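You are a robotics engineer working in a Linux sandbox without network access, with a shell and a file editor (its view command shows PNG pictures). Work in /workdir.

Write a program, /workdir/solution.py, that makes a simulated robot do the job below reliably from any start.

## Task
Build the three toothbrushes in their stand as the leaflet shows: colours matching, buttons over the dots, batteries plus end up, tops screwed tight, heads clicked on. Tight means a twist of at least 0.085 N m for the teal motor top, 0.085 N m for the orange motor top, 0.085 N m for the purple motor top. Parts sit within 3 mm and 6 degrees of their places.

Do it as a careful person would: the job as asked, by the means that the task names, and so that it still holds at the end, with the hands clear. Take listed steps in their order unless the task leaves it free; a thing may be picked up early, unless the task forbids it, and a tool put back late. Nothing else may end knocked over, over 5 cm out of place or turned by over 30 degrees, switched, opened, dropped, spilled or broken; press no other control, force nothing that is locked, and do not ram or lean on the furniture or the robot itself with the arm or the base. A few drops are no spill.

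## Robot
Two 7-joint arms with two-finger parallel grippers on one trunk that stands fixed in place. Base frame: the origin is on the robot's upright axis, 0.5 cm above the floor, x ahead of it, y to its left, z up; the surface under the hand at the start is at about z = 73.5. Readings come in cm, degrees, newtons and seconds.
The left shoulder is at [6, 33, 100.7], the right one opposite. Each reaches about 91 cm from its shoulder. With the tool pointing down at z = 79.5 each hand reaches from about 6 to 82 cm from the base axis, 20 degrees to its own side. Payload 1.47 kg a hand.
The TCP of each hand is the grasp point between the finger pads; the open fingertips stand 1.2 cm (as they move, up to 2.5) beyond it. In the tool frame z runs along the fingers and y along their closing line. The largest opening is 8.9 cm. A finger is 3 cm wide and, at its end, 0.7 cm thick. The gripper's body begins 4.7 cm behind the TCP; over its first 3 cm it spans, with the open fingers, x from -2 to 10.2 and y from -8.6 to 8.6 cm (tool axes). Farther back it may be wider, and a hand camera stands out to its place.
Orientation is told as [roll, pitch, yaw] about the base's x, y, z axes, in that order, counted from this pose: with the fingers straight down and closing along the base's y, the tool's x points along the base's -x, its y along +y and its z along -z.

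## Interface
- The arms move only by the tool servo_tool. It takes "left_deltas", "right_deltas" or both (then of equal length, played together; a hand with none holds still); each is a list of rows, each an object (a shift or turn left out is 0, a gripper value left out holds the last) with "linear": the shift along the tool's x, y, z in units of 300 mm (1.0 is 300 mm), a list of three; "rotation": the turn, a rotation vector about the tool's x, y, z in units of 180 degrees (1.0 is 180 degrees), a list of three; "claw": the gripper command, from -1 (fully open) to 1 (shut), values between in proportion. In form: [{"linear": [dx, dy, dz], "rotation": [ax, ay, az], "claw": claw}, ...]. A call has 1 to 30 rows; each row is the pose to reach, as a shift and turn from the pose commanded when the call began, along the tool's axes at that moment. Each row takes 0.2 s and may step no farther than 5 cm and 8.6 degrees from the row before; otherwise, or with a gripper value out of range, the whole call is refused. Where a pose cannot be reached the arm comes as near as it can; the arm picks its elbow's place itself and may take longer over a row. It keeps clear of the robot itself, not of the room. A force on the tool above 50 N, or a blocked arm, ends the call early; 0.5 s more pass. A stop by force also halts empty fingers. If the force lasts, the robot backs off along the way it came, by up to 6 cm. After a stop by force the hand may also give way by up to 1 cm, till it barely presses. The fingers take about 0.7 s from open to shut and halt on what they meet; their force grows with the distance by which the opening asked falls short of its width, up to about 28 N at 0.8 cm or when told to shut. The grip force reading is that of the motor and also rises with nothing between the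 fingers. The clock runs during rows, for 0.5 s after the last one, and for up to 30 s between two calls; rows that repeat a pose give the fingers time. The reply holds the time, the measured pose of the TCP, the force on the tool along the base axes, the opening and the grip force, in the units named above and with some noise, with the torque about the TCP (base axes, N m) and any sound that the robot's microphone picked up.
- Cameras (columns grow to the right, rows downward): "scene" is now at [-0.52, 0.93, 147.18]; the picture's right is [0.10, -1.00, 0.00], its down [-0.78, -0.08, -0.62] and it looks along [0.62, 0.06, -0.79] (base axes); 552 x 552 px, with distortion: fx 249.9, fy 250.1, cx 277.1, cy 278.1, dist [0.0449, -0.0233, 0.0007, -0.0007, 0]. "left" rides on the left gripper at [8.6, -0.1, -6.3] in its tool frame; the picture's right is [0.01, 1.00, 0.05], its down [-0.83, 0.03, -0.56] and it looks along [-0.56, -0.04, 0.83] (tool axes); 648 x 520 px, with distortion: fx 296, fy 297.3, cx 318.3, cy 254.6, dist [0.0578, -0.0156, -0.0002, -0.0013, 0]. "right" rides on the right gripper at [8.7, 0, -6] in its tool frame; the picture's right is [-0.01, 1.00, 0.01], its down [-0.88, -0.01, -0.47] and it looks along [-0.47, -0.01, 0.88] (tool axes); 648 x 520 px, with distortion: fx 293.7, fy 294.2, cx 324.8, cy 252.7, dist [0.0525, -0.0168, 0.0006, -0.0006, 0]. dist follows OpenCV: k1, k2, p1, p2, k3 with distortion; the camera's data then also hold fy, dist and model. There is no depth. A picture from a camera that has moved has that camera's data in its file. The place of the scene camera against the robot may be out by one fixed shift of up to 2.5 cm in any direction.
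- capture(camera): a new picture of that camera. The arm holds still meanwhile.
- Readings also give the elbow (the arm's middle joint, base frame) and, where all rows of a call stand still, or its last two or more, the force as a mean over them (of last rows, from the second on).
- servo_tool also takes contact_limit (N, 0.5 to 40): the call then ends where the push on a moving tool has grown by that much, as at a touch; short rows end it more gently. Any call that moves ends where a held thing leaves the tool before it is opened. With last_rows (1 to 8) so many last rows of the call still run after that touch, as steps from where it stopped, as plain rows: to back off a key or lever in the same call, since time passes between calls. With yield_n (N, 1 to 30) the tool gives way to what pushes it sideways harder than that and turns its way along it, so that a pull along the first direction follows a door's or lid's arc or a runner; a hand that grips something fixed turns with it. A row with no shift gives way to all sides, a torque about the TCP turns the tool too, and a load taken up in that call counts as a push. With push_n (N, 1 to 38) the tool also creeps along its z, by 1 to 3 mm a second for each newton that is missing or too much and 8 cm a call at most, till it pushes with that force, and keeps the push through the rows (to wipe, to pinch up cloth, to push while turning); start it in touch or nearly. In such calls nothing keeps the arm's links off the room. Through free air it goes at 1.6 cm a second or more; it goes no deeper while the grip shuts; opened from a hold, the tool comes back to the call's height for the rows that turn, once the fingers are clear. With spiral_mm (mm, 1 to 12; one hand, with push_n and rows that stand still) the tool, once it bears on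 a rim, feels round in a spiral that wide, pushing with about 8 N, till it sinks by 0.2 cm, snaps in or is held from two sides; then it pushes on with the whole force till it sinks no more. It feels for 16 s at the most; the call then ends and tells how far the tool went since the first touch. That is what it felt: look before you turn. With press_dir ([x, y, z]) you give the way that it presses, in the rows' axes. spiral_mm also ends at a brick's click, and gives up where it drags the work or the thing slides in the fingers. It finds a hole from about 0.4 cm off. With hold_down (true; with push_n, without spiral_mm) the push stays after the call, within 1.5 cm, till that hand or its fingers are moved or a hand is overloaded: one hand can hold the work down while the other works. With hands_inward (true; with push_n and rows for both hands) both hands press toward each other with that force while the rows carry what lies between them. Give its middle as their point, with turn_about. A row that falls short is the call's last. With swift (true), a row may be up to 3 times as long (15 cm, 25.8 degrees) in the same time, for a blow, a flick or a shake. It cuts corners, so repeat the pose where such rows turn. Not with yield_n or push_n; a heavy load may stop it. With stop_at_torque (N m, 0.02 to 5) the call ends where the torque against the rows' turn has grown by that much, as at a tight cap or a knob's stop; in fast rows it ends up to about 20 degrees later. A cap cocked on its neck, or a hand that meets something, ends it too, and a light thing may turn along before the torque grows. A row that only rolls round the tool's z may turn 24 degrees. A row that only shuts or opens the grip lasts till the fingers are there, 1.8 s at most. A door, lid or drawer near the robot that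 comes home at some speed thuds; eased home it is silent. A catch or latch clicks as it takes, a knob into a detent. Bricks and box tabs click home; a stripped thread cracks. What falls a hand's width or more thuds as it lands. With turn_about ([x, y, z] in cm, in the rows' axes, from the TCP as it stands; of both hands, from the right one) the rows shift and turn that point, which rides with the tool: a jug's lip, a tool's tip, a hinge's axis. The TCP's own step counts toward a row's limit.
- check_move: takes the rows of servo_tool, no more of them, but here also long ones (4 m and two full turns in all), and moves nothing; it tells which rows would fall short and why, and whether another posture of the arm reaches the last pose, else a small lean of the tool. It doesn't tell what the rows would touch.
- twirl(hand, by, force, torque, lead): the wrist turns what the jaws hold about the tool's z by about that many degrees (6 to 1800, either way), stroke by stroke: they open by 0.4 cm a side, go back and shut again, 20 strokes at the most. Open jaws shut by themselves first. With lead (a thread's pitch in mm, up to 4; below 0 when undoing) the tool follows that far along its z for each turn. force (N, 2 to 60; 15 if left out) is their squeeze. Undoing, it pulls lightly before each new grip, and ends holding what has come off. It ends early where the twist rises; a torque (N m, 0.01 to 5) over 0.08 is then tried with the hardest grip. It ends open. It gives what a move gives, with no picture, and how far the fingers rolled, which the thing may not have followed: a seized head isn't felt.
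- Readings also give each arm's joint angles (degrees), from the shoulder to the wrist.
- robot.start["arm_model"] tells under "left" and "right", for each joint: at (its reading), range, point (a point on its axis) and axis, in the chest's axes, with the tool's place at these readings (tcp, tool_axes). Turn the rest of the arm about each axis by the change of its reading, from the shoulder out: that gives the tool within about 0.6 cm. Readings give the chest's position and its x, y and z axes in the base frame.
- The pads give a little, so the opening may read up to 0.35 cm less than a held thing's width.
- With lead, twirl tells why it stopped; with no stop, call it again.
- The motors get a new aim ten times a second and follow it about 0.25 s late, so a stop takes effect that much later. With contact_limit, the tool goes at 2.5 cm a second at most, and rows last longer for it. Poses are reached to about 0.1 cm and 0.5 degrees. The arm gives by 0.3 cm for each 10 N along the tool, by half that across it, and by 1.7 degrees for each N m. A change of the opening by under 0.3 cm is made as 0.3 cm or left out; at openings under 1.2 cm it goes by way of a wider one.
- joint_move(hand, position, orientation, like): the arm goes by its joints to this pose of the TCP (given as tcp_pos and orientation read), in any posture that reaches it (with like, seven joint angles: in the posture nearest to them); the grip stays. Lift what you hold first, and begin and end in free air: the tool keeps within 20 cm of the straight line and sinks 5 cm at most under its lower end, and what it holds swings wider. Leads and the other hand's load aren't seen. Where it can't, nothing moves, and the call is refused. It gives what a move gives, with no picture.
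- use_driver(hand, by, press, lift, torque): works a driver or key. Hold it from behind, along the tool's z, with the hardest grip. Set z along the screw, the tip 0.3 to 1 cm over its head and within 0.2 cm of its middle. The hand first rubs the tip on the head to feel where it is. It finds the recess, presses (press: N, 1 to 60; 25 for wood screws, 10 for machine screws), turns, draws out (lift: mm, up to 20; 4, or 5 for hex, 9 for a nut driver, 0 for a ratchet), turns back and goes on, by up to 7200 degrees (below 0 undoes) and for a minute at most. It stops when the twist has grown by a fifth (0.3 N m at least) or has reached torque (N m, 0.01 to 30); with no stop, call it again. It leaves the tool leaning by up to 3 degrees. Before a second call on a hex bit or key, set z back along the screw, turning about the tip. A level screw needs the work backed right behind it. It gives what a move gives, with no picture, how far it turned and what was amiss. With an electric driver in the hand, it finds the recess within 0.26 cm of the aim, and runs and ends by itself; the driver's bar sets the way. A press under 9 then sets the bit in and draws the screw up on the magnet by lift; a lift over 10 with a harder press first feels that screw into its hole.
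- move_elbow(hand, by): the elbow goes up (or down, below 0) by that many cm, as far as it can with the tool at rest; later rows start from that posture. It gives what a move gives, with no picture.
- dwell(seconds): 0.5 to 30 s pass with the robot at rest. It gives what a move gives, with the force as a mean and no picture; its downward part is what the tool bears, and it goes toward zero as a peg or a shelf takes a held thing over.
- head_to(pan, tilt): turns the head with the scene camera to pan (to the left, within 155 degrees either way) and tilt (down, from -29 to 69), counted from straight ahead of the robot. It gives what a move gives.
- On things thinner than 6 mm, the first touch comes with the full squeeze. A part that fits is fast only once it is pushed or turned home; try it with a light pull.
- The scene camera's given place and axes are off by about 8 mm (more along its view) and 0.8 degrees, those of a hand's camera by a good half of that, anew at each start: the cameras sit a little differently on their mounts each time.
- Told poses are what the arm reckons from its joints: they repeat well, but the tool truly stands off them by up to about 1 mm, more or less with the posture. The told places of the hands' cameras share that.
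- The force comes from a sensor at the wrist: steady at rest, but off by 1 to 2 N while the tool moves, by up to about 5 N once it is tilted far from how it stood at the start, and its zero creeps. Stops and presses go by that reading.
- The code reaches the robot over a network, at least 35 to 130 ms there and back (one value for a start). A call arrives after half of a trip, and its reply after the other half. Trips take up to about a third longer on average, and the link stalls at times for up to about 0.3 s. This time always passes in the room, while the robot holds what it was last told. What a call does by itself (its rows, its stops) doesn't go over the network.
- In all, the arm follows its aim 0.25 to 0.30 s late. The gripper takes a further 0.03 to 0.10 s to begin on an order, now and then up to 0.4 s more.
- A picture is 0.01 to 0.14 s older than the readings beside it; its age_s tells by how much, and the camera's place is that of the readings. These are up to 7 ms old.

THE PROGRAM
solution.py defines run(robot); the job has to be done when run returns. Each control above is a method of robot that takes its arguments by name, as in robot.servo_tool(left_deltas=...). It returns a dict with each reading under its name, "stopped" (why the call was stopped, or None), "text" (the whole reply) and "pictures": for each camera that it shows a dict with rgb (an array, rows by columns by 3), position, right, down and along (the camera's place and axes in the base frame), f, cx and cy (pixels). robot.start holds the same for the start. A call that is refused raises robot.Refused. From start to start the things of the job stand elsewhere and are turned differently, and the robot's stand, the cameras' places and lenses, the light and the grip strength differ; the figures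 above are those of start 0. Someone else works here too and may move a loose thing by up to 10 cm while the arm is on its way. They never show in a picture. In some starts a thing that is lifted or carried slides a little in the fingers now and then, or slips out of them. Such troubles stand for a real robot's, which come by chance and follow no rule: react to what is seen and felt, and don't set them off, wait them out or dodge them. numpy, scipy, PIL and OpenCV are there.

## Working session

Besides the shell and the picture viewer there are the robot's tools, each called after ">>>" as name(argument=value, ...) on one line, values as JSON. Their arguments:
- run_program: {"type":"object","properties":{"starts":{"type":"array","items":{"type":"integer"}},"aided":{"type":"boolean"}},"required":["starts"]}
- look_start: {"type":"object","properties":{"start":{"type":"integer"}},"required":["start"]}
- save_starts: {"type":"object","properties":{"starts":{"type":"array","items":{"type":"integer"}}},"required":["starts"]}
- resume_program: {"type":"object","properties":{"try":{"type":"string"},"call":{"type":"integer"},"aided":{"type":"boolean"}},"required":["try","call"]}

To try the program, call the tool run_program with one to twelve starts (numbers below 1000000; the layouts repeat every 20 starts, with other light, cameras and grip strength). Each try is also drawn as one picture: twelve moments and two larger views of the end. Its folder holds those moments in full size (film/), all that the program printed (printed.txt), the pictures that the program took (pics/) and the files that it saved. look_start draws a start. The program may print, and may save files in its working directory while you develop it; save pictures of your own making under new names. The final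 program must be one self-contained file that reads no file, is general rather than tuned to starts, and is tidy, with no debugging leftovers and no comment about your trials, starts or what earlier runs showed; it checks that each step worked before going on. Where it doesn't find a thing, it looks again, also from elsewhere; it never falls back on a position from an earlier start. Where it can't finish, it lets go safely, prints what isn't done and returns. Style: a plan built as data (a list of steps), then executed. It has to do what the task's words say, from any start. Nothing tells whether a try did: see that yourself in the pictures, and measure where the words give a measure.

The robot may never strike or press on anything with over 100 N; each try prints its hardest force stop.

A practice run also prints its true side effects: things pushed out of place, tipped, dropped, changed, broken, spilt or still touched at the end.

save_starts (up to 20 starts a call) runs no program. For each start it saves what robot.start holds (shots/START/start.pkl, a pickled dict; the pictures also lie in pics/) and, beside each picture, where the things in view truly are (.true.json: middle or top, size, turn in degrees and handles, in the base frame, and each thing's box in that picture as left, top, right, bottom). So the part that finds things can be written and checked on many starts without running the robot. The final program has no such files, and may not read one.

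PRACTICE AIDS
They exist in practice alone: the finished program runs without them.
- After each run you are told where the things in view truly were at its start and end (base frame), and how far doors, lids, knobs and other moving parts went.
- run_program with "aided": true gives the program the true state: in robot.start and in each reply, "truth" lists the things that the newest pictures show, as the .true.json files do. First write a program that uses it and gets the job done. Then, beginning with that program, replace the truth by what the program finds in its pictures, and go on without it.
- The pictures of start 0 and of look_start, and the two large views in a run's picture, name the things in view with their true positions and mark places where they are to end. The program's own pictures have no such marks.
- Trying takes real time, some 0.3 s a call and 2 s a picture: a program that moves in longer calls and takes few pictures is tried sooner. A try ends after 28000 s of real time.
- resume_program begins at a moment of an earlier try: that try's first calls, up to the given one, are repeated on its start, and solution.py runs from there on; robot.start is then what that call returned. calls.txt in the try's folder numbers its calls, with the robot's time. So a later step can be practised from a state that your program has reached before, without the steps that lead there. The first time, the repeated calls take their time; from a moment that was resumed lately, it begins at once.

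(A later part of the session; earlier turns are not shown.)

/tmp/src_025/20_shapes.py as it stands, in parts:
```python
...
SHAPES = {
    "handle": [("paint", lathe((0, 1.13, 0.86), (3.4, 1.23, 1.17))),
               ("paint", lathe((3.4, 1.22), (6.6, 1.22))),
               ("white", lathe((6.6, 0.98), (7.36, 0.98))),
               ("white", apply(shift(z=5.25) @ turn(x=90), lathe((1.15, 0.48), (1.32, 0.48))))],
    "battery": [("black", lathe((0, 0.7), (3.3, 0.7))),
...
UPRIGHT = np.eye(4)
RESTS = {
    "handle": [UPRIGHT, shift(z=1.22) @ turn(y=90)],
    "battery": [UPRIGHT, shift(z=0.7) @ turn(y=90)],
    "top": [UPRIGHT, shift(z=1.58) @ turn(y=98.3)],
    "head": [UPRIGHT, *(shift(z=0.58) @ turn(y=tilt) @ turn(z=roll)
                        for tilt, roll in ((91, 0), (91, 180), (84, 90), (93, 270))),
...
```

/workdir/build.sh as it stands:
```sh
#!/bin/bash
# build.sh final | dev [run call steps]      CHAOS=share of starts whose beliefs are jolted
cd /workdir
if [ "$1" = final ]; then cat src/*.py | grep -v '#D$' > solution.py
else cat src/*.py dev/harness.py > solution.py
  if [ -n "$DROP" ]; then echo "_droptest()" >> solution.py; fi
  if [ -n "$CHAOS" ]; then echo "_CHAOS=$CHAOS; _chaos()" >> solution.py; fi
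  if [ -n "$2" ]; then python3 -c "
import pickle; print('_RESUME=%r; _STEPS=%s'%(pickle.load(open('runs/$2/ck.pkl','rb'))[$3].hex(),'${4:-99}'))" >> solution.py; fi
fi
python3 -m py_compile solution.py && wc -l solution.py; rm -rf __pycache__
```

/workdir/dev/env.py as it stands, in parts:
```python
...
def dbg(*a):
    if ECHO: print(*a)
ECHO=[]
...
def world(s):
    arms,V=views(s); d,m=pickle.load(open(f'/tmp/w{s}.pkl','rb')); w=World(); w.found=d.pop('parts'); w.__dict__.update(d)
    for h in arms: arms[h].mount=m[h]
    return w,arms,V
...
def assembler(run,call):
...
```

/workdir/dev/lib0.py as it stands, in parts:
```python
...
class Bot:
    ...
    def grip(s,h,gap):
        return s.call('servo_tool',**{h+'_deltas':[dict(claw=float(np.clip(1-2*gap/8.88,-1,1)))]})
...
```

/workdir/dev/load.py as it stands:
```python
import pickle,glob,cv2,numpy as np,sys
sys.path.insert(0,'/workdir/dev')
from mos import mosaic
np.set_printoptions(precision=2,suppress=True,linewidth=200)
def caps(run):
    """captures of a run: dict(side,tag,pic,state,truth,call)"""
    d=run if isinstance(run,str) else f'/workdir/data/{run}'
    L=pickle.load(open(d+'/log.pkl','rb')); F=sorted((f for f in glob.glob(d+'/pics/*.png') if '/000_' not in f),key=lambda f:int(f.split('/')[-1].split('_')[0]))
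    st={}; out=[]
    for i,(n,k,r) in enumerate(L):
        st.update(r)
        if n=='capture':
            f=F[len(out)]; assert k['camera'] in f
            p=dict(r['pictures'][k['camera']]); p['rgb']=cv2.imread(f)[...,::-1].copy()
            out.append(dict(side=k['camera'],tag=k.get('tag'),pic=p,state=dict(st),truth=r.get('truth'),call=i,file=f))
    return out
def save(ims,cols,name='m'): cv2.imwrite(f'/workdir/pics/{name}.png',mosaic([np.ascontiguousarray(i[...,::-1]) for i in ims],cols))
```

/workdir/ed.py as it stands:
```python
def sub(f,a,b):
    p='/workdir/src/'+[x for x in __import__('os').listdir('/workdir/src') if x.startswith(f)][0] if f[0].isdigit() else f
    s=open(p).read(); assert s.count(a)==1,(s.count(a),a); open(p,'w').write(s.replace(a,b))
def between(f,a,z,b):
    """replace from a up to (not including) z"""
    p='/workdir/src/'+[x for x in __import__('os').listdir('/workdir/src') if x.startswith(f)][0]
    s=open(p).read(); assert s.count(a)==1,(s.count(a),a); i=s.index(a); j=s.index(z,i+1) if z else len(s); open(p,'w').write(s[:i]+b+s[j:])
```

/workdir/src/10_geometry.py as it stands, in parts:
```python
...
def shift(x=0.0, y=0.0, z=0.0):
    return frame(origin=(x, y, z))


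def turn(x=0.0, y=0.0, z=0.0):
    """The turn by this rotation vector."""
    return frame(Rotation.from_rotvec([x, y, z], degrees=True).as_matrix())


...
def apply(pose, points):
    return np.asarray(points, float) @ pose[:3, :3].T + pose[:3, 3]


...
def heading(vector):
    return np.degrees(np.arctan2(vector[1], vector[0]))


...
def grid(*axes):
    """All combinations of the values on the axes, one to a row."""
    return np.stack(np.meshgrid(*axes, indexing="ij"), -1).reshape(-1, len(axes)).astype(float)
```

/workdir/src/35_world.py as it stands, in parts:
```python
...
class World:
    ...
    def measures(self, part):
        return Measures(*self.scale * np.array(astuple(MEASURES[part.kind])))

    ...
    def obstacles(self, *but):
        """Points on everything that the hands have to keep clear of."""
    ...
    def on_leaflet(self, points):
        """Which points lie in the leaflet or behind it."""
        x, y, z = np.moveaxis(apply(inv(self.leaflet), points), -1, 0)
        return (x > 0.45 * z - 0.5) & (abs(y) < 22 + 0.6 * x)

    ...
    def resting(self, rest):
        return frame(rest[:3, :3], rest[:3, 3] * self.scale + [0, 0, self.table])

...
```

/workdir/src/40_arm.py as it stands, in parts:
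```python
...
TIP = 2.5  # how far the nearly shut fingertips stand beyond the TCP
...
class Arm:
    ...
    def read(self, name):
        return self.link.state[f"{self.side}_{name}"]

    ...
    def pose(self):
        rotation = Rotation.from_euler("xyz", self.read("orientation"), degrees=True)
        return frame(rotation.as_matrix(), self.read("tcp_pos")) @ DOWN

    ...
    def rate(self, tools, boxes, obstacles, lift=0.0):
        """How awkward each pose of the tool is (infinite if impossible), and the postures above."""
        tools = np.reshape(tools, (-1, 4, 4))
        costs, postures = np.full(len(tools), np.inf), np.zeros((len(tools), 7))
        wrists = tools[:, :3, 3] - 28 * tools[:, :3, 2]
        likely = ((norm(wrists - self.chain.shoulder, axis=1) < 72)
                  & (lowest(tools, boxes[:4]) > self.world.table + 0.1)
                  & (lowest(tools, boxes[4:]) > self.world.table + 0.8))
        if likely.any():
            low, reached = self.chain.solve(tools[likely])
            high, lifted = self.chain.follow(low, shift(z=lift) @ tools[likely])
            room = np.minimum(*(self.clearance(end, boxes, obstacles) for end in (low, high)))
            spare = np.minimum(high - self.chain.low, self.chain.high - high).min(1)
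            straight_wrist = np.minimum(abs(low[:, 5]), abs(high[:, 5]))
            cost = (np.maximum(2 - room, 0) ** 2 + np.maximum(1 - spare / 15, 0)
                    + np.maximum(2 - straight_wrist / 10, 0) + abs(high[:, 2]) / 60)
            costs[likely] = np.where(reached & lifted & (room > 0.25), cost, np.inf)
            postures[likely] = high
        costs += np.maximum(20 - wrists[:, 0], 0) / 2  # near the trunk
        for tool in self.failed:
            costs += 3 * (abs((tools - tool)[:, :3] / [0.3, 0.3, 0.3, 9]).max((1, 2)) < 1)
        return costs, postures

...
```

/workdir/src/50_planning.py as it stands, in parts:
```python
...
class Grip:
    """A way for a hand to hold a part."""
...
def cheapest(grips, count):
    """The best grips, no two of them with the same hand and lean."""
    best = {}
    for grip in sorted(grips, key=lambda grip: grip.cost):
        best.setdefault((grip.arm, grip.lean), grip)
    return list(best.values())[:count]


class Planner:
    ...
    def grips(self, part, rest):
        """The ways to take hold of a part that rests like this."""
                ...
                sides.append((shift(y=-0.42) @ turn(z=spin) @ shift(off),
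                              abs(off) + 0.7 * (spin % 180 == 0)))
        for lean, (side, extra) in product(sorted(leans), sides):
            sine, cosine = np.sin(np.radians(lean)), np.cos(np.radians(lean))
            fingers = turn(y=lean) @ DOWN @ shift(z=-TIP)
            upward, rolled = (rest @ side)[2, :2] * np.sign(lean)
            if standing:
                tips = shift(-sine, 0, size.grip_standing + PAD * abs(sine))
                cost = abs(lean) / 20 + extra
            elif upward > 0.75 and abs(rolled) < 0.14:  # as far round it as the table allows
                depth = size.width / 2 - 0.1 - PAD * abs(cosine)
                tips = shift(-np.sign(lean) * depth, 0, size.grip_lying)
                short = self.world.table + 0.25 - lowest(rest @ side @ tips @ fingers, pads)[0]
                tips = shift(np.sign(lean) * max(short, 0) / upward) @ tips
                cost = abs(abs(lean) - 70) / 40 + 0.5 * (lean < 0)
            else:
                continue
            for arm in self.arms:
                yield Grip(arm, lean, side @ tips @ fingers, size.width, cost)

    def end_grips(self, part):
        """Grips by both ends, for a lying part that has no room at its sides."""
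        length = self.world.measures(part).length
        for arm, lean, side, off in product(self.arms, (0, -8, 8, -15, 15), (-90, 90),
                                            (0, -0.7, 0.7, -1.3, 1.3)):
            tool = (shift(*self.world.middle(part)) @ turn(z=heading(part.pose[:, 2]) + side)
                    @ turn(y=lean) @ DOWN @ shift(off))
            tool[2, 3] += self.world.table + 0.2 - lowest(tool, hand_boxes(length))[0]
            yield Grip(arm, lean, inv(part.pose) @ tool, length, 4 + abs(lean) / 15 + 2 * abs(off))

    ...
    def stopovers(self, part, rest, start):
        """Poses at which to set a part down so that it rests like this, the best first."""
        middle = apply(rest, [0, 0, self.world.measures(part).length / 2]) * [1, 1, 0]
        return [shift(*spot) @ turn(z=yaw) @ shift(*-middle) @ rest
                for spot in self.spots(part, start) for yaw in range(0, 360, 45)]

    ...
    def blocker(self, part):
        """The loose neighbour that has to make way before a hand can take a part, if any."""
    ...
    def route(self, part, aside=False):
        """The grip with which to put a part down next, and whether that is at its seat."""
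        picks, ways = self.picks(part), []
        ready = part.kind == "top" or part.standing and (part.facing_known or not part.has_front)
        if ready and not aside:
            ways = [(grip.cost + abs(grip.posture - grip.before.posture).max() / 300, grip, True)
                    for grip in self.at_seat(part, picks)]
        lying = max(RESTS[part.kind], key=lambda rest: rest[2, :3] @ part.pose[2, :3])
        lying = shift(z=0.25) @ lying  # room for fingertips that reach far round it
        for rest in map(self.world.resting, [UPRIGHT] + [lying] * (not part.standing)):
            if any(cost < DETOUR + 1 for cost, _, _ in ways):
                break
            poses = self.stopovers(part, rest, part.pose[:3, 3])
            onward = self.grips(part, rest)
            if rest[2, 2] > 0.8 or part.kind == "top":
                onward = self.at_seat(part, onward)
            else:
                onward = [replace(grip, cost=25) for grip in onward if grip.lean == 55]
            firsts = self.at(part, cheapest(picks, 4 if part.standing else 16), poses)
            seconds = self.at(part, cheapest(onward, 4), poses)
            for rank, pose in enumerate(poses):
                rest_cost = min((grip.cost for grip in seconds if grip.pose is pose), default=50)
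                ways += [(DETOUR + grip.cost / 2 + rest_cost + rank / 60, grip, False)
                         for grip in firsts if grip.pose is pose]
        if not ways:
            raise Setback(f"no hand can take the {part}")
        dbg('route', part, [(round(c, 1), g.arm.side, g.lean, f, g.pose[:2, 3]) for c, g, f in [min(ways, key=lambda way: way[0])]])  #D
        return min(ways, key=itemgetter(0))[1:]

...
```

View /workdir/pics/m.png

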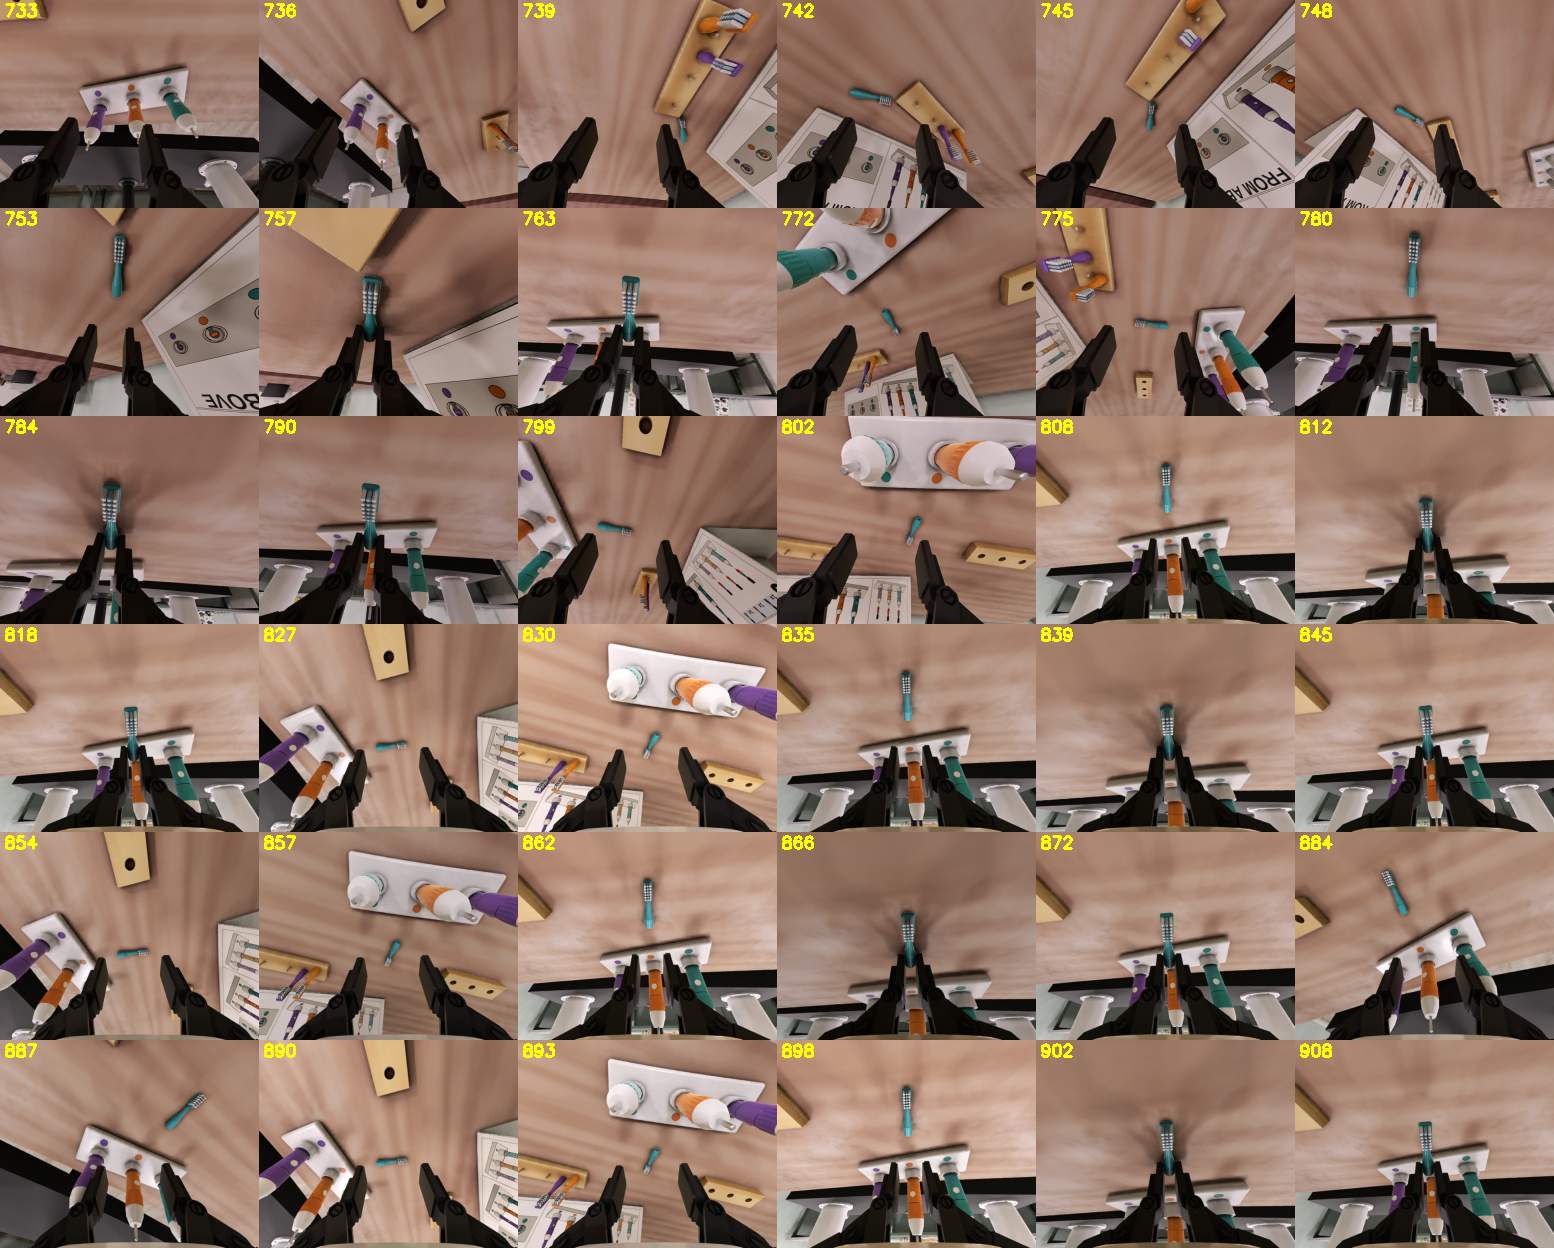

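```bash
cd /workdir && ./py - <<'E'
from env import *
A,w,L=assembler('039_start306',654); P=A.planner
h=w.parts['head','teal']
for i,r in enumerate(RESTS['head'][1:5]): print(i+1,(r[:3,:3]@[0,-1,0]).round(1))
rest=[r for r in RESTS['head'] if (r[:3,:3]@[0,-1,0])[2]>.9][0]
h.pose=shift(46.7,2.2)@turn(z=0)@w.resting(rest)
picks=P.picks(h); print(len(picks))
at=lambda g:round(apply(g.grasp,[0,0,TIP])[2],1)
for g in cheapest(picks,16): print(g.arm.side,g.lean,round(g.cost,2),at(g))
up=w.resting(UPRIGHT); poses=P.stopovers(h,up,h.pose[:3,3]); print([p[:2,3] for p in poses[::8]])
print('firsts cheapest',len(P.at(h,cheapest(picks,16),poses)))
F=P.at(h,picks,poses); print('firsts all',len(F),[(g.arm.side,g.lean,at(g),round(g.cost,1)) for g in cheapest(F,8)])
ECHO.append(1); P.route(h)
E
```

```text
1 [ 0. -1.  0.]
2 [-0.  1. -0.]
3 [ 0.1 -0.  -1. ]
4 [0.1 0.  1. ]
153
left 75 0.14 0.1
right 75 0.14 0.1
left 65 0.14 0.1
right 65 0.15 0.1
left 85 0.38 0.1
right 85 0.38 0.1
right -75 0.64 4.3
right -65 0.65 0.1
left -75 0.65 1.3
right 98 0.7 4.3
left 98 0.7 4.3
left -65 0.74 0.1
left -85 0.88 4.3
right -85 0.88 4.3
right -55 0.91 0.1
right 110 1.0 4.3
[array([50.,  2.]), array([56., -2.]), array([50., -6.]), array([46.,  8.]), array([56.,  6.]), array([ 42., -18.]), array([36., 22.]), array([ 50., -14.])]
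firsts cheapest 0
firsts all 49 [('right', 65, np.float64(4.3), np.float64(0.2)), ('right', 75, np.float64(4.3), np.float64(0.2)), ('left', 65, np.float64(4.3), np.float64(0.2)), ('left', 75, np.float64(4.3), np.float64(0.2))]
route teal brush's head [(np.float64(52.1), 'left', 75, False, array([46.6,  2. ]))]
```

```bash
cd /workdir && python3 - <<'E'
from ed import *
sub('50','cost = abs(lean) / 20 + extra','cost = abs(lean) / 20')
sub('50','yield Grip(arm, lean, side @ tips @ fingers, size.width, cost)','yield Grip(arm, lean, side @ tips @ fingers, size.width, cost + extra)')
E
cat > dev/chains.py <<'E'
from env import *
import time
half,N=int(sys.argv[1]),int(sys.argv[2]); seed=int(sys.argv[3]) if len(sys.argv)>3 else 0
R={}
for d in sorted(glob.glob('/workdir/runs/0[23][0-9]_*')):
    try:
        if 'All done' in open(d+'/printed.txt').read() and glob.glob(d+'/ck.pkl') and 'CHAOS' not in open(d+'/dbg.txt').read() and len(pickle.load(open(d+'/ck.pkl','rb')))>20: R[int(d.split('start')[1])%20]=d.split('/')[-1]
    except OSError: pass
def case(run,kind,k):
    rng=np.random.default_rng([int(run.split('start')[1]),k,len(kind),seed]); ck=pickle.load(open(f'/workdir/runs/{run}/ck.pkl','rb'))
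    C=[(c,pickle.loads(v)[0]) for c,v in ck.items()]; C=[(c,s) for c,s in C if s.split()[0] in('stand','put','set') and kind in s]
    call,words=C[rng.integers(len(C))]; A,w,L=assembler(run+'/../'+run if 0 else run,call); part=w.parts[kind,words.split()[2]]
    rests=[r for r in RESTS[kind] if r[2,2]<.8]; O=KDTree(w.obstacles(part)[w.obstacles(part)[:,2]<w.table+2.6][:,:2])
    while True:
        spot=part.pose[:2,3]+(w.stand-part.pose)[:2,3]*rng.choice([0,rng.random(),1])+rng.normal(0,5,2)
        pose=shift(*spot)@turn(z=rng.uniform(0,360))@w.resting(rests[rng.integers(len(rests))])
        axis=apply(pose,grid([0],[0],np.linspace(0,w.measures(part).length,8)))
        room=O.query(axis[:,:2])[0].min()-w.measures(part).width/2
        if room>.2 and spot[0]>24 and not w.on_leaflet(axis).any(): break
    part.pose=pose; part.facing_known=False
    return A,w,part,room
if __name__=='__main__':
  for lay,run in sorted(R.items()):
    if lay%2!=half: continue
    for kind in SHAPES:
        res=[]
        for k in range(N*(1+(kind=='head'))):
            A,w,part,room=case(run,kind,k); p0=part.pose; out='LOOP'; way=[]
            for n in range(5):
                try:
                    load=A.planner.blocker(part) or part; g,seated=A.planner.route(load,aside=load is not part)
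                except Setback as e: out='NONE'; break
                way.append(f'{load.kind[:3]}{g.arm.side[0]}{g.lean}{"S" if seated else "U" if g.pose[2,2]>.8 else "L"}')
                if seated: out=n+1; break
                load.pose=g.pose; load.facing_known=load.standing
            res.append(out)
            if not isinstance(out,int): print('  ',out,run,kind,k,'room %.1f'%room,p0[:2,3],round(heading(p0[:,2])),p0[2,1].round(1),way,flush=True)
        print(lay,kind,res,flush=True)
E
(./py chains.py 0 3 > /tmp/c0.txt 2>&1 &) ; timeout 570 ./py chains.py 1 3 > /tmp/c1.txt 2>&1; cat /tmp/c0.txt /tmp/c1.txt | grep -v -E "^[0-9]" | cut -c1-200; cat /tmp/c[01].txt | grep -c -E "^[0-9]"
```

```text
   LOOP 037_start280 head 0 room 3.8 [65.65 17.32] 31 -1.0 ['heal98L', 'heal-75L', 'heal-75L', 'heal-75L', 'heal-75L']
   LOOP 037_start280 head 5 room 0.6 [62.5  -5.29] 49 -1.0 ['hear-15L', 'heal-85L', 'hear-75L', 'hear-75L', 'hear85L']
   LOOP 033_start232 head 3 room 3.3 [61.19  0.53] -37 -1.0 ['hear-85L', 'hear-85L', 'hear-75L', 'heal85L', 'heal75U']
   NONE 033_start236 battery 2 room 0.3 [72.12 -7.36] -84 0.0 []
   LOOP 037_start287 head 1 room 0.6 [79.96 -8.24] 116 -1.0 ['hear15L', 'hear-85L', 'hear-75L', 'hear-75L', 'hear-75L']
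   LOOP 028_start149 head 1 room 5.6 [72.22  0.85] -59 -1.0 ['heal110L', 'hear-75L', 'hear-75L', 'hear85L', 'hear85L']
   NONE 028_start149 head 3 room 0.6 [67.42 -4.67] 91 0.0 []
   NONE 037_start291 handle 2 room 2.4 [86.05  7.38] 174 0.0 []
   NONE 037_start291 top 1 room 6.9 [ 82.03 -10.55] 87 0.0 []
   NONE 027_start139 handle 0 room 1.5 [84.86 14.27] 104 0.0 []
77
```

```bash
cd /workdir && cat /tmp/c[01].txt | grep -E "^[0-9]" | sort -k2,2 -k1,1n | awk '{k=$2; $1=$2=""; a[k]=a[k] $0} END{for(k in a)print k,a[k]}' | tr -d ' ' | cut -c1-400; ./py - 0 0 <<'E'
from chains import *
A,w,h,room=case('037_start280','head',0); P=A.planner
at=lambda g:float(round(apply(g.grasp,[0,0,TIP])[2],1))
for n in range(2):
    picks=P.picks(h); print(len(picks),h.pose[:3,3],heading(h.pose[:,2]))
    print([(g.arm.side[0],g.lean,float(round(g.cost,2)),at(g)) for g in cheapest(picks,30)])
    up=w.resting(UPRIGHT); poses=P.stopovers(h,up,h.pose[:3,3]); print([p[:2,3] for p in poses[::8]])
    print('firsts cheapest',len(P.at(h,cheapest(picks,16),poses)))
    F=P.at(h,picks,poses); print('firsts all',len(F),[(g.arm.side,g.lean,at(g),float(round(g.cost,1))) for g in cheapest(F,8)])
    F=P.at(h,list(P.grips(h,h.pose)),poses); print('any grip',len(F),[(g.arm.side,g.lean,at(g),float(round(g.cost,1))) for g in cheapest(F,8)])
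    ECHO.append(1); g,s=P.route(h); h.pose=g.pose
E
```

```text
battery[3,2,2][2,2,2][2,2,3][2,3,3][2,2,3][2,2,2][2,3,3][2,2,3][2,2,2][3,3,3][2,2,2][2,3,3][3,3,3][2,3,3][2,2,3][3,2,2][2,2,'NONE'][2,2,3][2,3,2][2,2,2]
top[1,1,1][1,1,1][2,1,1][1,2,1][1,1,1][2,1,1][1,1,1][1,2,1][1,1,1][1,1,2][1,1,1][1,'NONE',2][1,1,1][1,1,1][1,2,2][1,1,1][1,1,1][1,1,1][1,2,2]
head['LOOP',2,3,3,3,'LOOP'][2,2,3,3,2,2][2,2,2,2,2,2][3,2,2,3,2,3][2,2,2,2,2,2][2,2,2,2,3,2][2,2,2,2,2,2][3,'LOOP',2,2,3,2][2,2,2,2,2,2][2,'LOOP',3,'NONE',3,2][2,2,2,2,2,3][3,3,3,2,2,2][2,2,3,'LOOP',2,2][2,2,3,2,2,2][3,3,3,2,2,3][2,2,3,2,2,2][3,2,3,2,2,3][2,2,2,2,3,3][2,2,3,3,3,2]
handle[2,2,2][2,2,3][2,3,2][2,2,2][3,2,2][2,2,2][3,2,3][2,3,2][2,3,2][3,2,2][2,2,3][2,2,'NONE'][2,3,2][2,2,2][2,2,2][2,2,2][3,2,3][2,2,2][2,2,2]['NONE',2,2]
37 [65.65 17.32 74.06] 30.67223532849416
[('l', 98, 0.7, 4.3), ('l', 110, 1.44, 4.3), ('l', 85, 3.38, 1.3), ('l', 75, 4.66, 0.1), ('l', -15, 5.28, 3.4), ('l', 15, 5.28, 3.4), ('l', 8, 5.39, 3.4), ('l', -8, 5.39, 3.4), ('l', 0, 5.49, 3.4)]
[array([46.,  4.]), array([44., 12.]), array([46., -4.]), array([38., 16.]), array([ 50., -10.]), array([44., 20.]), array([52.,  0.]), array([ 50., -18.])]
firsts cheapest 0
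firsts all 0 []
any grip 1164 [('left', 65, 4.3, 0.1), ('right', 65, 4.3, 0.1), ('left', 75, 4.3, 0.2), ('right', 75, 4.3, 0.2), ('left', 55, 4.3, 0.4), ('right', 55, 4.3, 0.4), ('left', 45, 4.3, 0.6), ('right', 45, 4.3, 0.6)]
route orange brush's head [(np.float64(52.4), 'left', 98, False, array([43.63,  1.63]))]
134 [43.63  1.63 74.3 ] 45.00000000000001
[('l', -75, 0.64, 4.3), ('r', 98, 0.7, 4.3), ('l', 98, 0.7, 4.3), ('l', -85, 0.88, 4.3), ('l', 110, 1.01, 4.3), ('l', -98, 1.2, 4.3), ('r', 85, 1.27, 4.3), ('l', 85, 1.27, 4.3), ('l', 125, 1.4, 4.3), ('l', -110, 1.51, 4.3), ('l', -125, 1.9, 4.3), ('r', 110, 1.9, 4.3), ('r', 125, 2.92, 4.3), ('r', 75, 3.13, 1.3), ('l', 75, 3.14, 1.3), ('l', -65, 3.65, 1.3), ('r', -125, 3.98, 4.3), ('l', 0, 4.0, 3.4), ('r', 0, 4.0, 3.4), ('r', 65, 4.42, 1.3), ('l', 65, 4.44, 1.3), ('l', -8, 4.53, 3.4), ('r', 8, 4.54, 3.4), ('r', -8, 4.54, 3.4), ('l', 8, 4.57, 3.4), ('l', -15, 5.0, 3.4), ('r', 15, 5.02, 3.4), ('r', -15, 5.02, 3.4), ('l', 15, 6.18, 3.4), ('l', -55, 6.56, 0.1)]
[array([44.,  2.]), array([44., 10.]), array([46., -6.]), array([40., 16.]), array([ 50., -12.]), array([50.,  6.]), array([44., 22.]), array([52., -2.])]
firsts cheapest 0
firsts all 0 []
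any grip 1140 [('left', 65, 4.3, 0.1), ('right', 65, 4.3, 0.1), ('left', 75, 4.3, 0.2), ('right', 75, 4.3, 0.2), ('right', 55, 4.3, 0.4), ('left', 55, 4.3, 0.4), ('left', 45, 4.3, 0.6), ('right', 45, 4.3, 0.6)]
route orange brush's head [(np.float64(52.3), 'left', -75, False, array([40.65,  2.  ]))]
```

```bash
cd /workdir && python3 - <<'E'
from ed import *
sub('50','''            else:
                onward = [replace(grip, cost=25) for grip in onward if grip.lean == 55]
''','''            else:  # it is laid down only so that it can be stood up from there
                stands = self.stopovers(part, self.world.resting(UPRIGHT), part.pose[:3, 3])[:16]
                onward = self.at(part, [replace(grip, cost=grip.cost + 25) for grip in onward
                                        if 55 <= grip.lean <= 75], stands)
''')
E
(./py chains.py 0 3 > /tmp/c0.txt 2>&1 &) ; timeout 570 ./py chains.py 1 3 > /tmp/c1.txt 2>&1; sleep 5; cat /tmp/c0.txt /tmp/c1.txt | grep -v -E "^[0-9]" | cut -c1-200; cat /tmp/c[01].txt | grep -E "^[0-9]" | sort -k2,2 -k1,1n | awk '{k=$2; $1=$2=""; a[k]=a[k] $0} END{for(k in a)print k,a[k]}' | tr -d ' ' | cut -c1-400
```

```text
grep: (standard input): binary file matches
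grep: (standard input): binary file matches
```

```bash
cd /workdir && while pgrep -f chains.py >/dev/null; do sleep 3; done; cat > cs <<'E'
#!/bin/bash
cat /tmp/c0.txt /tmp/c1.txt | tr -d '\0' | grep -v -E "^[0-9]" | cut -c1-200; cat /tmp/c[01].txt | tr -d '\0' | grep -E "^[0-9]" | sort -k2,2 -k1,1n | awk '{k=$2; $1=$2=""; a[k]=a[k] $0} END{for(k in a)print k,a[k]}' | tr -d ' ,' | cut -c1-500
E
chmod +x cs; ./cs
```

```text
   NONE 033_start236 battery 2 room 0.3 [72.12 -7.36] -84 0.0 []
   NONE 028_start149 head 3 room 0.6 [67.42 -4.67] 91 0.0 []
   NONE 037_start291 handle 2 room 2.4 [86.05  7.38] 174 0.0 []
   NONE 037_start291 top 1 room 6.9 [ 82.03 -10.55] 87 0.0 []
   NONE 027_start139 handle 0 room 1.5 [84.86 14.27] 104 0.0 []
battery[322][222][223][233][223][222][233][223][222][333][222][233][333][233][223][322][22'NONE'][223][232][222]
top[111][111][211][121][111][211][111][121][111][112][111][1'NONE'2][111][111][122][111][111][111][121][122]
head[323333][223322][222222][322323][222222][222232][222222][332232][222222][233'NONE'32][222223][333222][223322][223222][333223][223222][323223][222233][233232][233232][223332]
handle[222][223][232][222][322][222][323][232][232][322][223][22'NONE'][232][222][222][222][323][222][222]['NONE'22]
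```

```bash
cd /workdir && python3 - <<'E'
from ed import *
sub('50','(0, -8, 8, -15, 15), (-90, 90),','(0, -8, 8, -15, 15, -30, 30), (-90, 90),')
E
./py - 0 0 <<'E'
from chains import *
for c in [('033_start236','battery',2),('028_start149','head',3),('037_start291','handle',2),('037_start291','top',1),('027_start139','handle',0)]:
    A,w,h,room=case(*c); P=A.planner; G=P.picks(h)
    print(c,[(g.arm.side[0],g.lean,float(round(g.cost,1)),apply(inv(g.grasp),[0,0,w.measures(h).length/2])) for g in cheapest(G,3)])
E
grep -H -E "gap .* [4-7]\.[0-9]+ [4-7]\.[0-9]+ " runs/0[23]*/dbg.txt | sed "s/ brush's//" | cut -c1-110
```

```text
('033_start236', 'battery', 2) []
('028_start149', 'head', 3) []
('037_start291', 'handle', 2) []
('037_start291', 'top', 1) [('r', 30, 6.1, array([-0.85, -0.  ,  1.47]))]
('027_start139', 'handle', 0) [('l', -30, 8.7, array([0.62, 0.  , 1.07])), ('l', 30, 8.7, array([-0.62, -0.  ,  1.07]))]
runs/022_start14/dbg.txt:[453 705s] gap orange top 5.44 5.34 27.80 [0.2, 0.2, 0.0]
runs/023_start14/dbg.txt:[421 689s] gap orange top 5.44 5.35 28.00 [0.3, 0.3, -0.3]
runs/026_start122/dbg.txt:[1035 1493s] gap purple handle 7.36 7.32 28.00 [0.1, 0.4, -0.3]
runs/027_start134/dbg.txt:[943 1300s] gap orange top 5.43 5.34 27.80 [-0.3, 0.3, 0.2]
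runs/027_start151/dbg.txt:[1008 1548s] gap teal top 5.56 5.46 27.80 [-0.2, -0.2, 0.7]
runs/028_start141/dbg.txt:[262 345s] gap orange handle 7.37 7.37 28.10 [-0.8, 2.8, 0.1]
runs/028_start141/dbg.txt:[434 602s] gap purple handle 7.37 7.37 27.80 [-0.4, 0.6, -0.4]
runs/028_start154/dbg.txt:[641 949s] gap orange top 5.44 5.35 27.90 [0.5, 0.5, -0.2]
runs/030_start174/dbg.txt:[1198 1826s] gap purple head 6.73 6.70 28.40 [-0.5, 0.1, -0.1]
runs/036_start223/dbg.txt:[512 843s] gap orange top 5.19 5.19 27.40 [0.0, -0.5, -0.1]
runs/036_start271/dbg.txt:[603 978s] gap teal top 5.56 5.46 27.30 [-0.9, -0.1, 0.4]
runs/037_start291/dbg.txt:[668 1071s] gap teal top 5.55 5.45 28.00 [0.0, -0.1, 0.6]
```

```bash
cd /workdir && ./dg 039_start306 498 579 170 | head -40; ./py - <<'E'
from env import *
L=pickle.load(open('/workdir/runs/039_start306/log.pkl','rb'))
for i in range(505,524):
    n,k,r=L[i]
    if 'right_joint angles' in r and n!='dwell': print(i,n,r['right_tcp_pos'],r['right_joint angles'],r['right_elbow'],r['left_tcp_pos'])
print(L[0][2]['arm_model']['right']['range'])
E
```

```text
[498 826s] confirm orange handle 2 0.71 0.71  moved [-0.03  0.   -0.01] [-0.02  0.02  2.13] ERR[ 0.04 -0.03 -0.08] yaw 0.1 tilt 0.0/0
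[498 826s] front orange handle True ERR[ 0.04 -0.04 -0.09] yaw 0.6 tilt 0.0/0
[498 826s] inspect orange handle [ 0.01  0.02 -0.08] [0.02 0.01 1.95]
[498 826s] == set the purple top on cpu 68
[506 840s] confirm purple top 2 0.95 0.95  moved [-0.   -0.03 -0.01] [-0.    0.    0.03] ERR[-0.02 -0.12  0.02] tilt 98.3/99
[506 840s] route purple top [(0.8, 'right', 75, True, array([34.41,  8.46]))]
[511 847s] there purple top False 0.89 ERR[-0.02 -0.12  0.02] tilt 98.3/99
[513 852s] gap purple top 2.52 2.52 27.50 [0.1, 0.4, 0.3]
[515 853s] gripped ERR[-0.03 -0.09  0.04] tilt 98.4/99
[517 856s] REFUSED joint_move it found no way there; nothing moved [ 80.76  58.38  -4.35  60.28 -44.54 120.32 136.84]
[518 860s] REFUSED joint_move it found no way there; nothing moved [ 80.76  58.38  -4.35  60.28 -44.54 120.32 136.84]
[519 861s] REFUSED joint_move it found no way there; nothing moved [ 80.76  58.38  -4.35  60.28 -44.54 120.32 136.84]
[520 863s] REFUSED joint_move it found no way there; nothing moved [ 80.76  58.38  -4.35  60.28 -44.54 120.32 136.84]
[521 864s] REFUSED joint_move it found no way there; nothing moved [ 80.76  58.38  -4.35  60.28 -44.54 120.32 136.84]
[521 864s] SETBACK joint_move was refused: it found no way there; nothing moved
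[534 881s] hold purple top [0.32 0.4  1.9 ] [0. 0. 0.] 0.00 before ERR[-0.18  0.21  0.02] tilt 98.2/97 after ERR[-0.18  0.21  0.02] tilt 98.2/97
[536 888s] lowered purple top [0.06 0.02 0.03] [-0.1, 0.4, 0.4] ERR[-0.24  0.22  0.05] tilt 98.2/97
[546 905s] confirm purple top 2 0.96 0.96  moved [ 0.05 -0.43 -0.  ] [ 0.   -0.    1.46] ERR[-0.    0.02  0.02] tilt 98.3/99
[546 905s] route purple top [(1.0, 'left', 85, True, array([34.41,  8.45]))]
[553 917s] there purple top False 0.91 ERR[-0.    0.02  0.02] tilt 98.3/99
[555 922s] gap purple top 2.48 2.52 27.80 [-0.3, -0.1, -0.6]
[557 923s] gripped ERR[-0.05 -0.    0.05] tilt 98.4/98
[565 935s] hold purple top [0.45 0.45 0.  ] [0. 0. 0.] 0.00 before ERR[ 0.03  0.05 -0.09] tilt 0.1/0 after ERR[ 0.03  0.05 -0.09] tilt 0.1/0
[565 935s] there purple handle False 0.69 ERR[ 0.01  0.05 -0.17] yaw 1.0 tilt 0.0/0
[567 942s] lowered purple top [0.04 0.02 0.19] [-1.4, -2.8, 1.7] ERR[ 0.05 -0.03 -0.14] tilt 0.1/0
[579 958s] confirm purple top 2 0.69 0.69  moved [-0.02  0.    0.16] [-0.04  0.02  1.49] ERR[ 0.02 -0.06 -0.17] tilt 0.0/0
[579 958s] inspect purple top [0.01 0.02 0.16] [  0.05  -0.   106.49]
[579 958s] == screw the purple top tight cpu 75
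[579 958s] stroke right 0 120 0.07
507 servo_tool [51.51, -41.65, 87.55] [-2.1, 5.5, -8.8, 126.5, 1.3, 47.8, 111.9] [14.01, -34.1, 129.4] [33.98, 49.0, 101.69]
508 joint_move [55.2, -36.23, 85.73] [2.5, 24.3, 1.0, 102.7, -17.2, 71.2, -35.6] [22.79, -32.21, 125.3] [33.98, 49.0, 101.69]
509 joint_move [55.22, -36.31, 83.6] [2.4, 26.1, 0.8, 103.6, -17.6, 68.6, -34.8] [23.59, -32.2, 124.7] [33.97, 49.0, 101.69]
512 servo_tool [55.13, -36.24, 77.13] [2.4, 32.6, 0.4, 105.4, -18.7, 60.7, -32.3] [26.2, -32.09, 122.6] [33.98, 49.0, 101.69]
513 servo_tool [55.13, -36.24, 77.12] [2.4, 32.5, 0.4, 105.4, -18.7, 60.7, -32.3] [26.2, -32.09, 122.6] [33.98, 49.0, 101.69]
516 servo_tool [55.11, -36.28, 83.61] [2.3, 26.0, 0.9, 103.9, -17.5, 68.5, -34.8] [23.5, -32.21, 124.69] [33.98, 49.0, 101.69]
517 joint_move [55.08, -36.27, 91.75] [2.5, 19.9, 1.2, 98.8, -16.5, 79.2, -37.7] [20.91, -32.21, 126.49] [33.98, 49.0, 101.69]
518 joint_move [51.63, -11.6, 89.8] [41.4, 39.0, -1.3, 79.8, -30.8, 99.6, 49.5] [23.0, -18.21, 120.2] [33.98, 49.0, 101.69]
519 joint_move [44.61, 0.21, 89.77] [60.9, 48.5, -2.6, 70.4, -37.8, 109.8, 93.5] [18.6, -10.88, 116.19] [33.95, 49.02, 101.69]
520 joint_move [39.64, 5.37, 90.0] [72.0, 53.1, -5.5, 66.1, -40.1, 114.1, 114.5] [14.71, -7.89, 114.1] [33.96, 49.02, 101.69]
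521 joint_move [36.7, 7.85, 90.09] [76.1, 55.8, -4.7, 62.9, -42.3, 117.4, 125.7] [12.89, -6.7, 112.8] [33.98, 49.01, 101.68]
522 servo_tool [36.71, 7.83, 90.09] [76.1, 55.8, -4.7, 63.0, -42.3, 117.3, 125.7] [12.89, -6.7, 112.8] [33.98, 49.0, 101.69]
523 servo_tool [36.71, 7.83, 90.09] [76.1, 55.8, -4.7, 63.0, -42.3, 117.3, 125.7] [12.89, -6.7, 112.8] [33.98, 49.0, 101.69]
[[-175.0, 175.0], [-116.0, 118.0], [-175.0, 175.0], [-3.0, 181.0], [-175.0, 175.0], [-95.0, 178.0], [-175.0, 175.0]]
```

```bash
cd /workdir && (./py chains.py 0 4 1 > /tmp/c0.txt 2>&1 &) ; ./py chains.py 1 4 1 > /tmp/c1.txt 2>&1; while pgrep -f "python3 chains.py" >/dev/null; do sleep 3; done; ./cs
```

```text
Still running in the background as job /tmp/bash_jobs.1000/19b753cc1fe3 (pid 12653).
```

```bash
cd /workdir && ./py - <<'E'
from env import *
import re
ok=[];bad=[]
for f in sorted(glob.glob('/workdir/runs/0[2-3][0-9]_*/dbg.txt')):
    try: L=pickle.load(open(f.replace('dbg.txt','log.pkl'),'rb'))
    except OSError: continue
    ok+=[norm(r[k['hand']+'_elbow'][:2]) for n,k,r in L if n=='joint_move']
    T=open(f).read().splitlines()
    for a,b in zip(T,T[1:]):
        if 'SETBACK joint_move was refused' in b: bad.append((f[14:-8],a[a.rindex('['):]))
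print(np.histogram(ok,[0,12,13,14,15,16,18,20,25,99])); print(*bad,sep='\n')
E
```

```text
Traceback (most recent call last):
  File "<stdin>", line 7, in <module>
KeyError: 'left_elbow'
```

```bash
cd /workdir; cat /tmp/bash_jobs.1000/19b753cc1fe3/stdout; ./py - <<'E'
from env import *
import re
ok=[];bad=[]
for f in sorted(glob.glob('/workdir/runs/0[2-3][0-9]_*/dbg.txt')):
    try: L=pickle.load(open(f.replace('dbg.txt','log.pkl'),'rb'))
    except OSError: continue
    ok+=[norm(r[k['hand']+'_elbow'][:2]) for n,k,r in L if n=='joint_move' and 'left_elbow' in r]
    T=open(f).read().splitlines()
    for a,b in zip(T,T[1:]):
        if 'SETBACK joint_move was refused' in b: bad.append((f[14:-8],a[a.rindex('['):][:70]))
print(np.histogram(ok,[0,12,13,14,15,16,18,20,25,99])); print(*bad,sep='\n')
E
```

```text
   NONE 033_start236 battery 1 room 1.0 [70.47  2.14] 160 0.0 []
   NONE 027_start139 head 0 room 0.5 [ 75.52 -12.07] 5 1.0 []
battery[2323][2222][3222][3332][2223][2223][3323][2332][2222][3322][2322][2333][2223][2322][2332][3233][2'NONE'22][2222][3232][2222]
top[2111][2211][1111][2121][1111][1221][1111][2111][2121][1211][1121][2211][1112][1111][2121][1222][1111][2111][2211][1112]
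head[32222233][22222223][23232233][32233233][22222223][22232322][22332223][23233432][33222222][32323333][22322323][33232222][23222232][32332222][23332323][23322323][22332322][22223232]['NONE'3232322]
handle[2222][2322][2322][2222][2223][2322][2322][2332][2222][3223][3333][2222][2223][2222][2222][2332][3232][2222][2332][2233]
(array([    0,     0,     1,    12,     8,    85,   101,   963, 23877]), array([ 0, 12, 13, 14, 15, 16, 18, 20, 25, 99]))
('022_start14', '[-0.08 -0.06  0.17] tilt 98.4/98')
('022_start14', '[488 754s] SETBACK joint_move was refused: it found no way there; noth')
('022_start14', '[490 756s] SETBACK joint_move was refused: it found no way there; noth')
('022_start14', '[492 758s] SETBACK joint_move was refused: it found no way there; noth')
('022_start14', '[494 761s] SETBACK joint_move was refused: it found no way there; noth')
('022_start14', '[496 763s] SETBACK joint_move was refused: it found no way there; noth')
('022_start14', '[498 765s] SETBACK joint_move was refused: it found no way there; noth')
('022_start14', '[500 767s] SETBACK joint_move was refused: it found no way there; noth')
('023_start0', '[ 22.6   12.96  -1.41 135.21  35.22 -11.06  47.89]')
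('023_start1', '[ 26.31  37.38   2.65 111.97 -48.75 -40.44  23.74]')
('023_start2', '[ 76.48  50.44  12.57  87.2  104.7  -68.53 -47.94]')
('023_start3', '[  7.74  -4.82   0.82 155.17 -51.96  -6.42 -35.43]')
('023_start6', '[ 86.39  49.88  -5.02  80.21 -56.12 113.27 137.58]')
('023_start6', '[ 87.58  27.3   -3.22 117.43 -71.59  82.82 144.83]')
('023_start6', '[ 83.33  32.96  -3.87  84.39 -47.91 105.73 131.04]')
('025_start106', '[ 81.18  47.91  -5.12  81.49 -52.95 110.47 126.04]')
('025_start106', '[ 90.84  24.91  -4.27 116.91 -75.51  92.88 142.38]')
('026_start121', '[ 79.64  49.68  -5.    72.3  -48.8   98.7  131.25]')
('027_start138', '[ 72.68  29.31  -0.    91.73  -0.    58.95 -83.7 ]')
('027_start145', '[ 79.74  26.93  -1.25 101.01 -19.8   69.65 -40.86]')
('027_start146', '[ 80.62  60.27  -4.17  59.69 -43.99 119.49 137.99]')
('030_start177', '[ 80.26  44.64  -5.44  79.41 -52.87 107.66 133.64]')
('036_start266', '[ 80.51  60.03  -4.14  60.13 -43.91 119.37 138.19]')
('039_start306', '[ 80.76  58.38  -4.35  60.28 -44.54 120.32 136.84]')
```

```bash
cd /workdir && ./py - <<'E'
from env import *
Q={'left':[],'right':[]}
for f in sorted(glob.glob('/workdir/runs/0[2-3][0-9]_*/log.pkl')):
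    for n,k,r in pickle.load(open(f,'rb')):
        if n=='joint_move' and 'left_elbow' in r: Q[k['hand']].append(r[k['hand']+'_joint angles'][:2])
for h in Q:
    q=np.array(Q[h]); print(h,q[:,0].min()); print(np.histogram2d(q[:,0],q[:,1],[[60,65,70,74,78,82,90,180],[-90,0,20,30,40,50,90]])[0].astype(int))
E
```

```text
left -31.3
[[ 7 52 36 36 17  8]
 [ 1 15 13 11 11 22]
 [ 3  1  4  9 10  1]
 [ 0  0  4  2  1  7]
 [ 0  0  0  1  4  0]
 [ 0  0  0  0  0  0]
 [ 0  0  0  0  0  0]]
right -87.7
[[20 40 45 47 43 21]
 [ 1 26 21 11 13 31]
 [ 0  5  5  7 21 29]
 [ 2  3  3  0  3  4]
 [ 0  1  2  0  2  0]
 [ 4  2  0  0  0  0]
 [ 2  0  2  0  0  0]]
```

```bash
cd /workdir && python3 - <<'E'
from ed import *
sub('40','''            cost = (np.maximum(2 - room, 0) ** 2 + np.maximum(1 - spare / 15, 0)
''','''            across_chest = np.maximum(high[:, 0] - 72, 0)
            cost = (np.maximum(2 - room, 0) ** 2 + np.maximum(1 - spare / 15, 0) + across_chest / 3
''')
E
DROP=1 ./build.sh dev; rm -rf runs/00*/pics runs/01*/pics runs/02[0-4]*/pics; df -h /workdir | tail -1
```

```text
2023 solution.py
/dev/vda        252G  7.9G   74G  10% /
```

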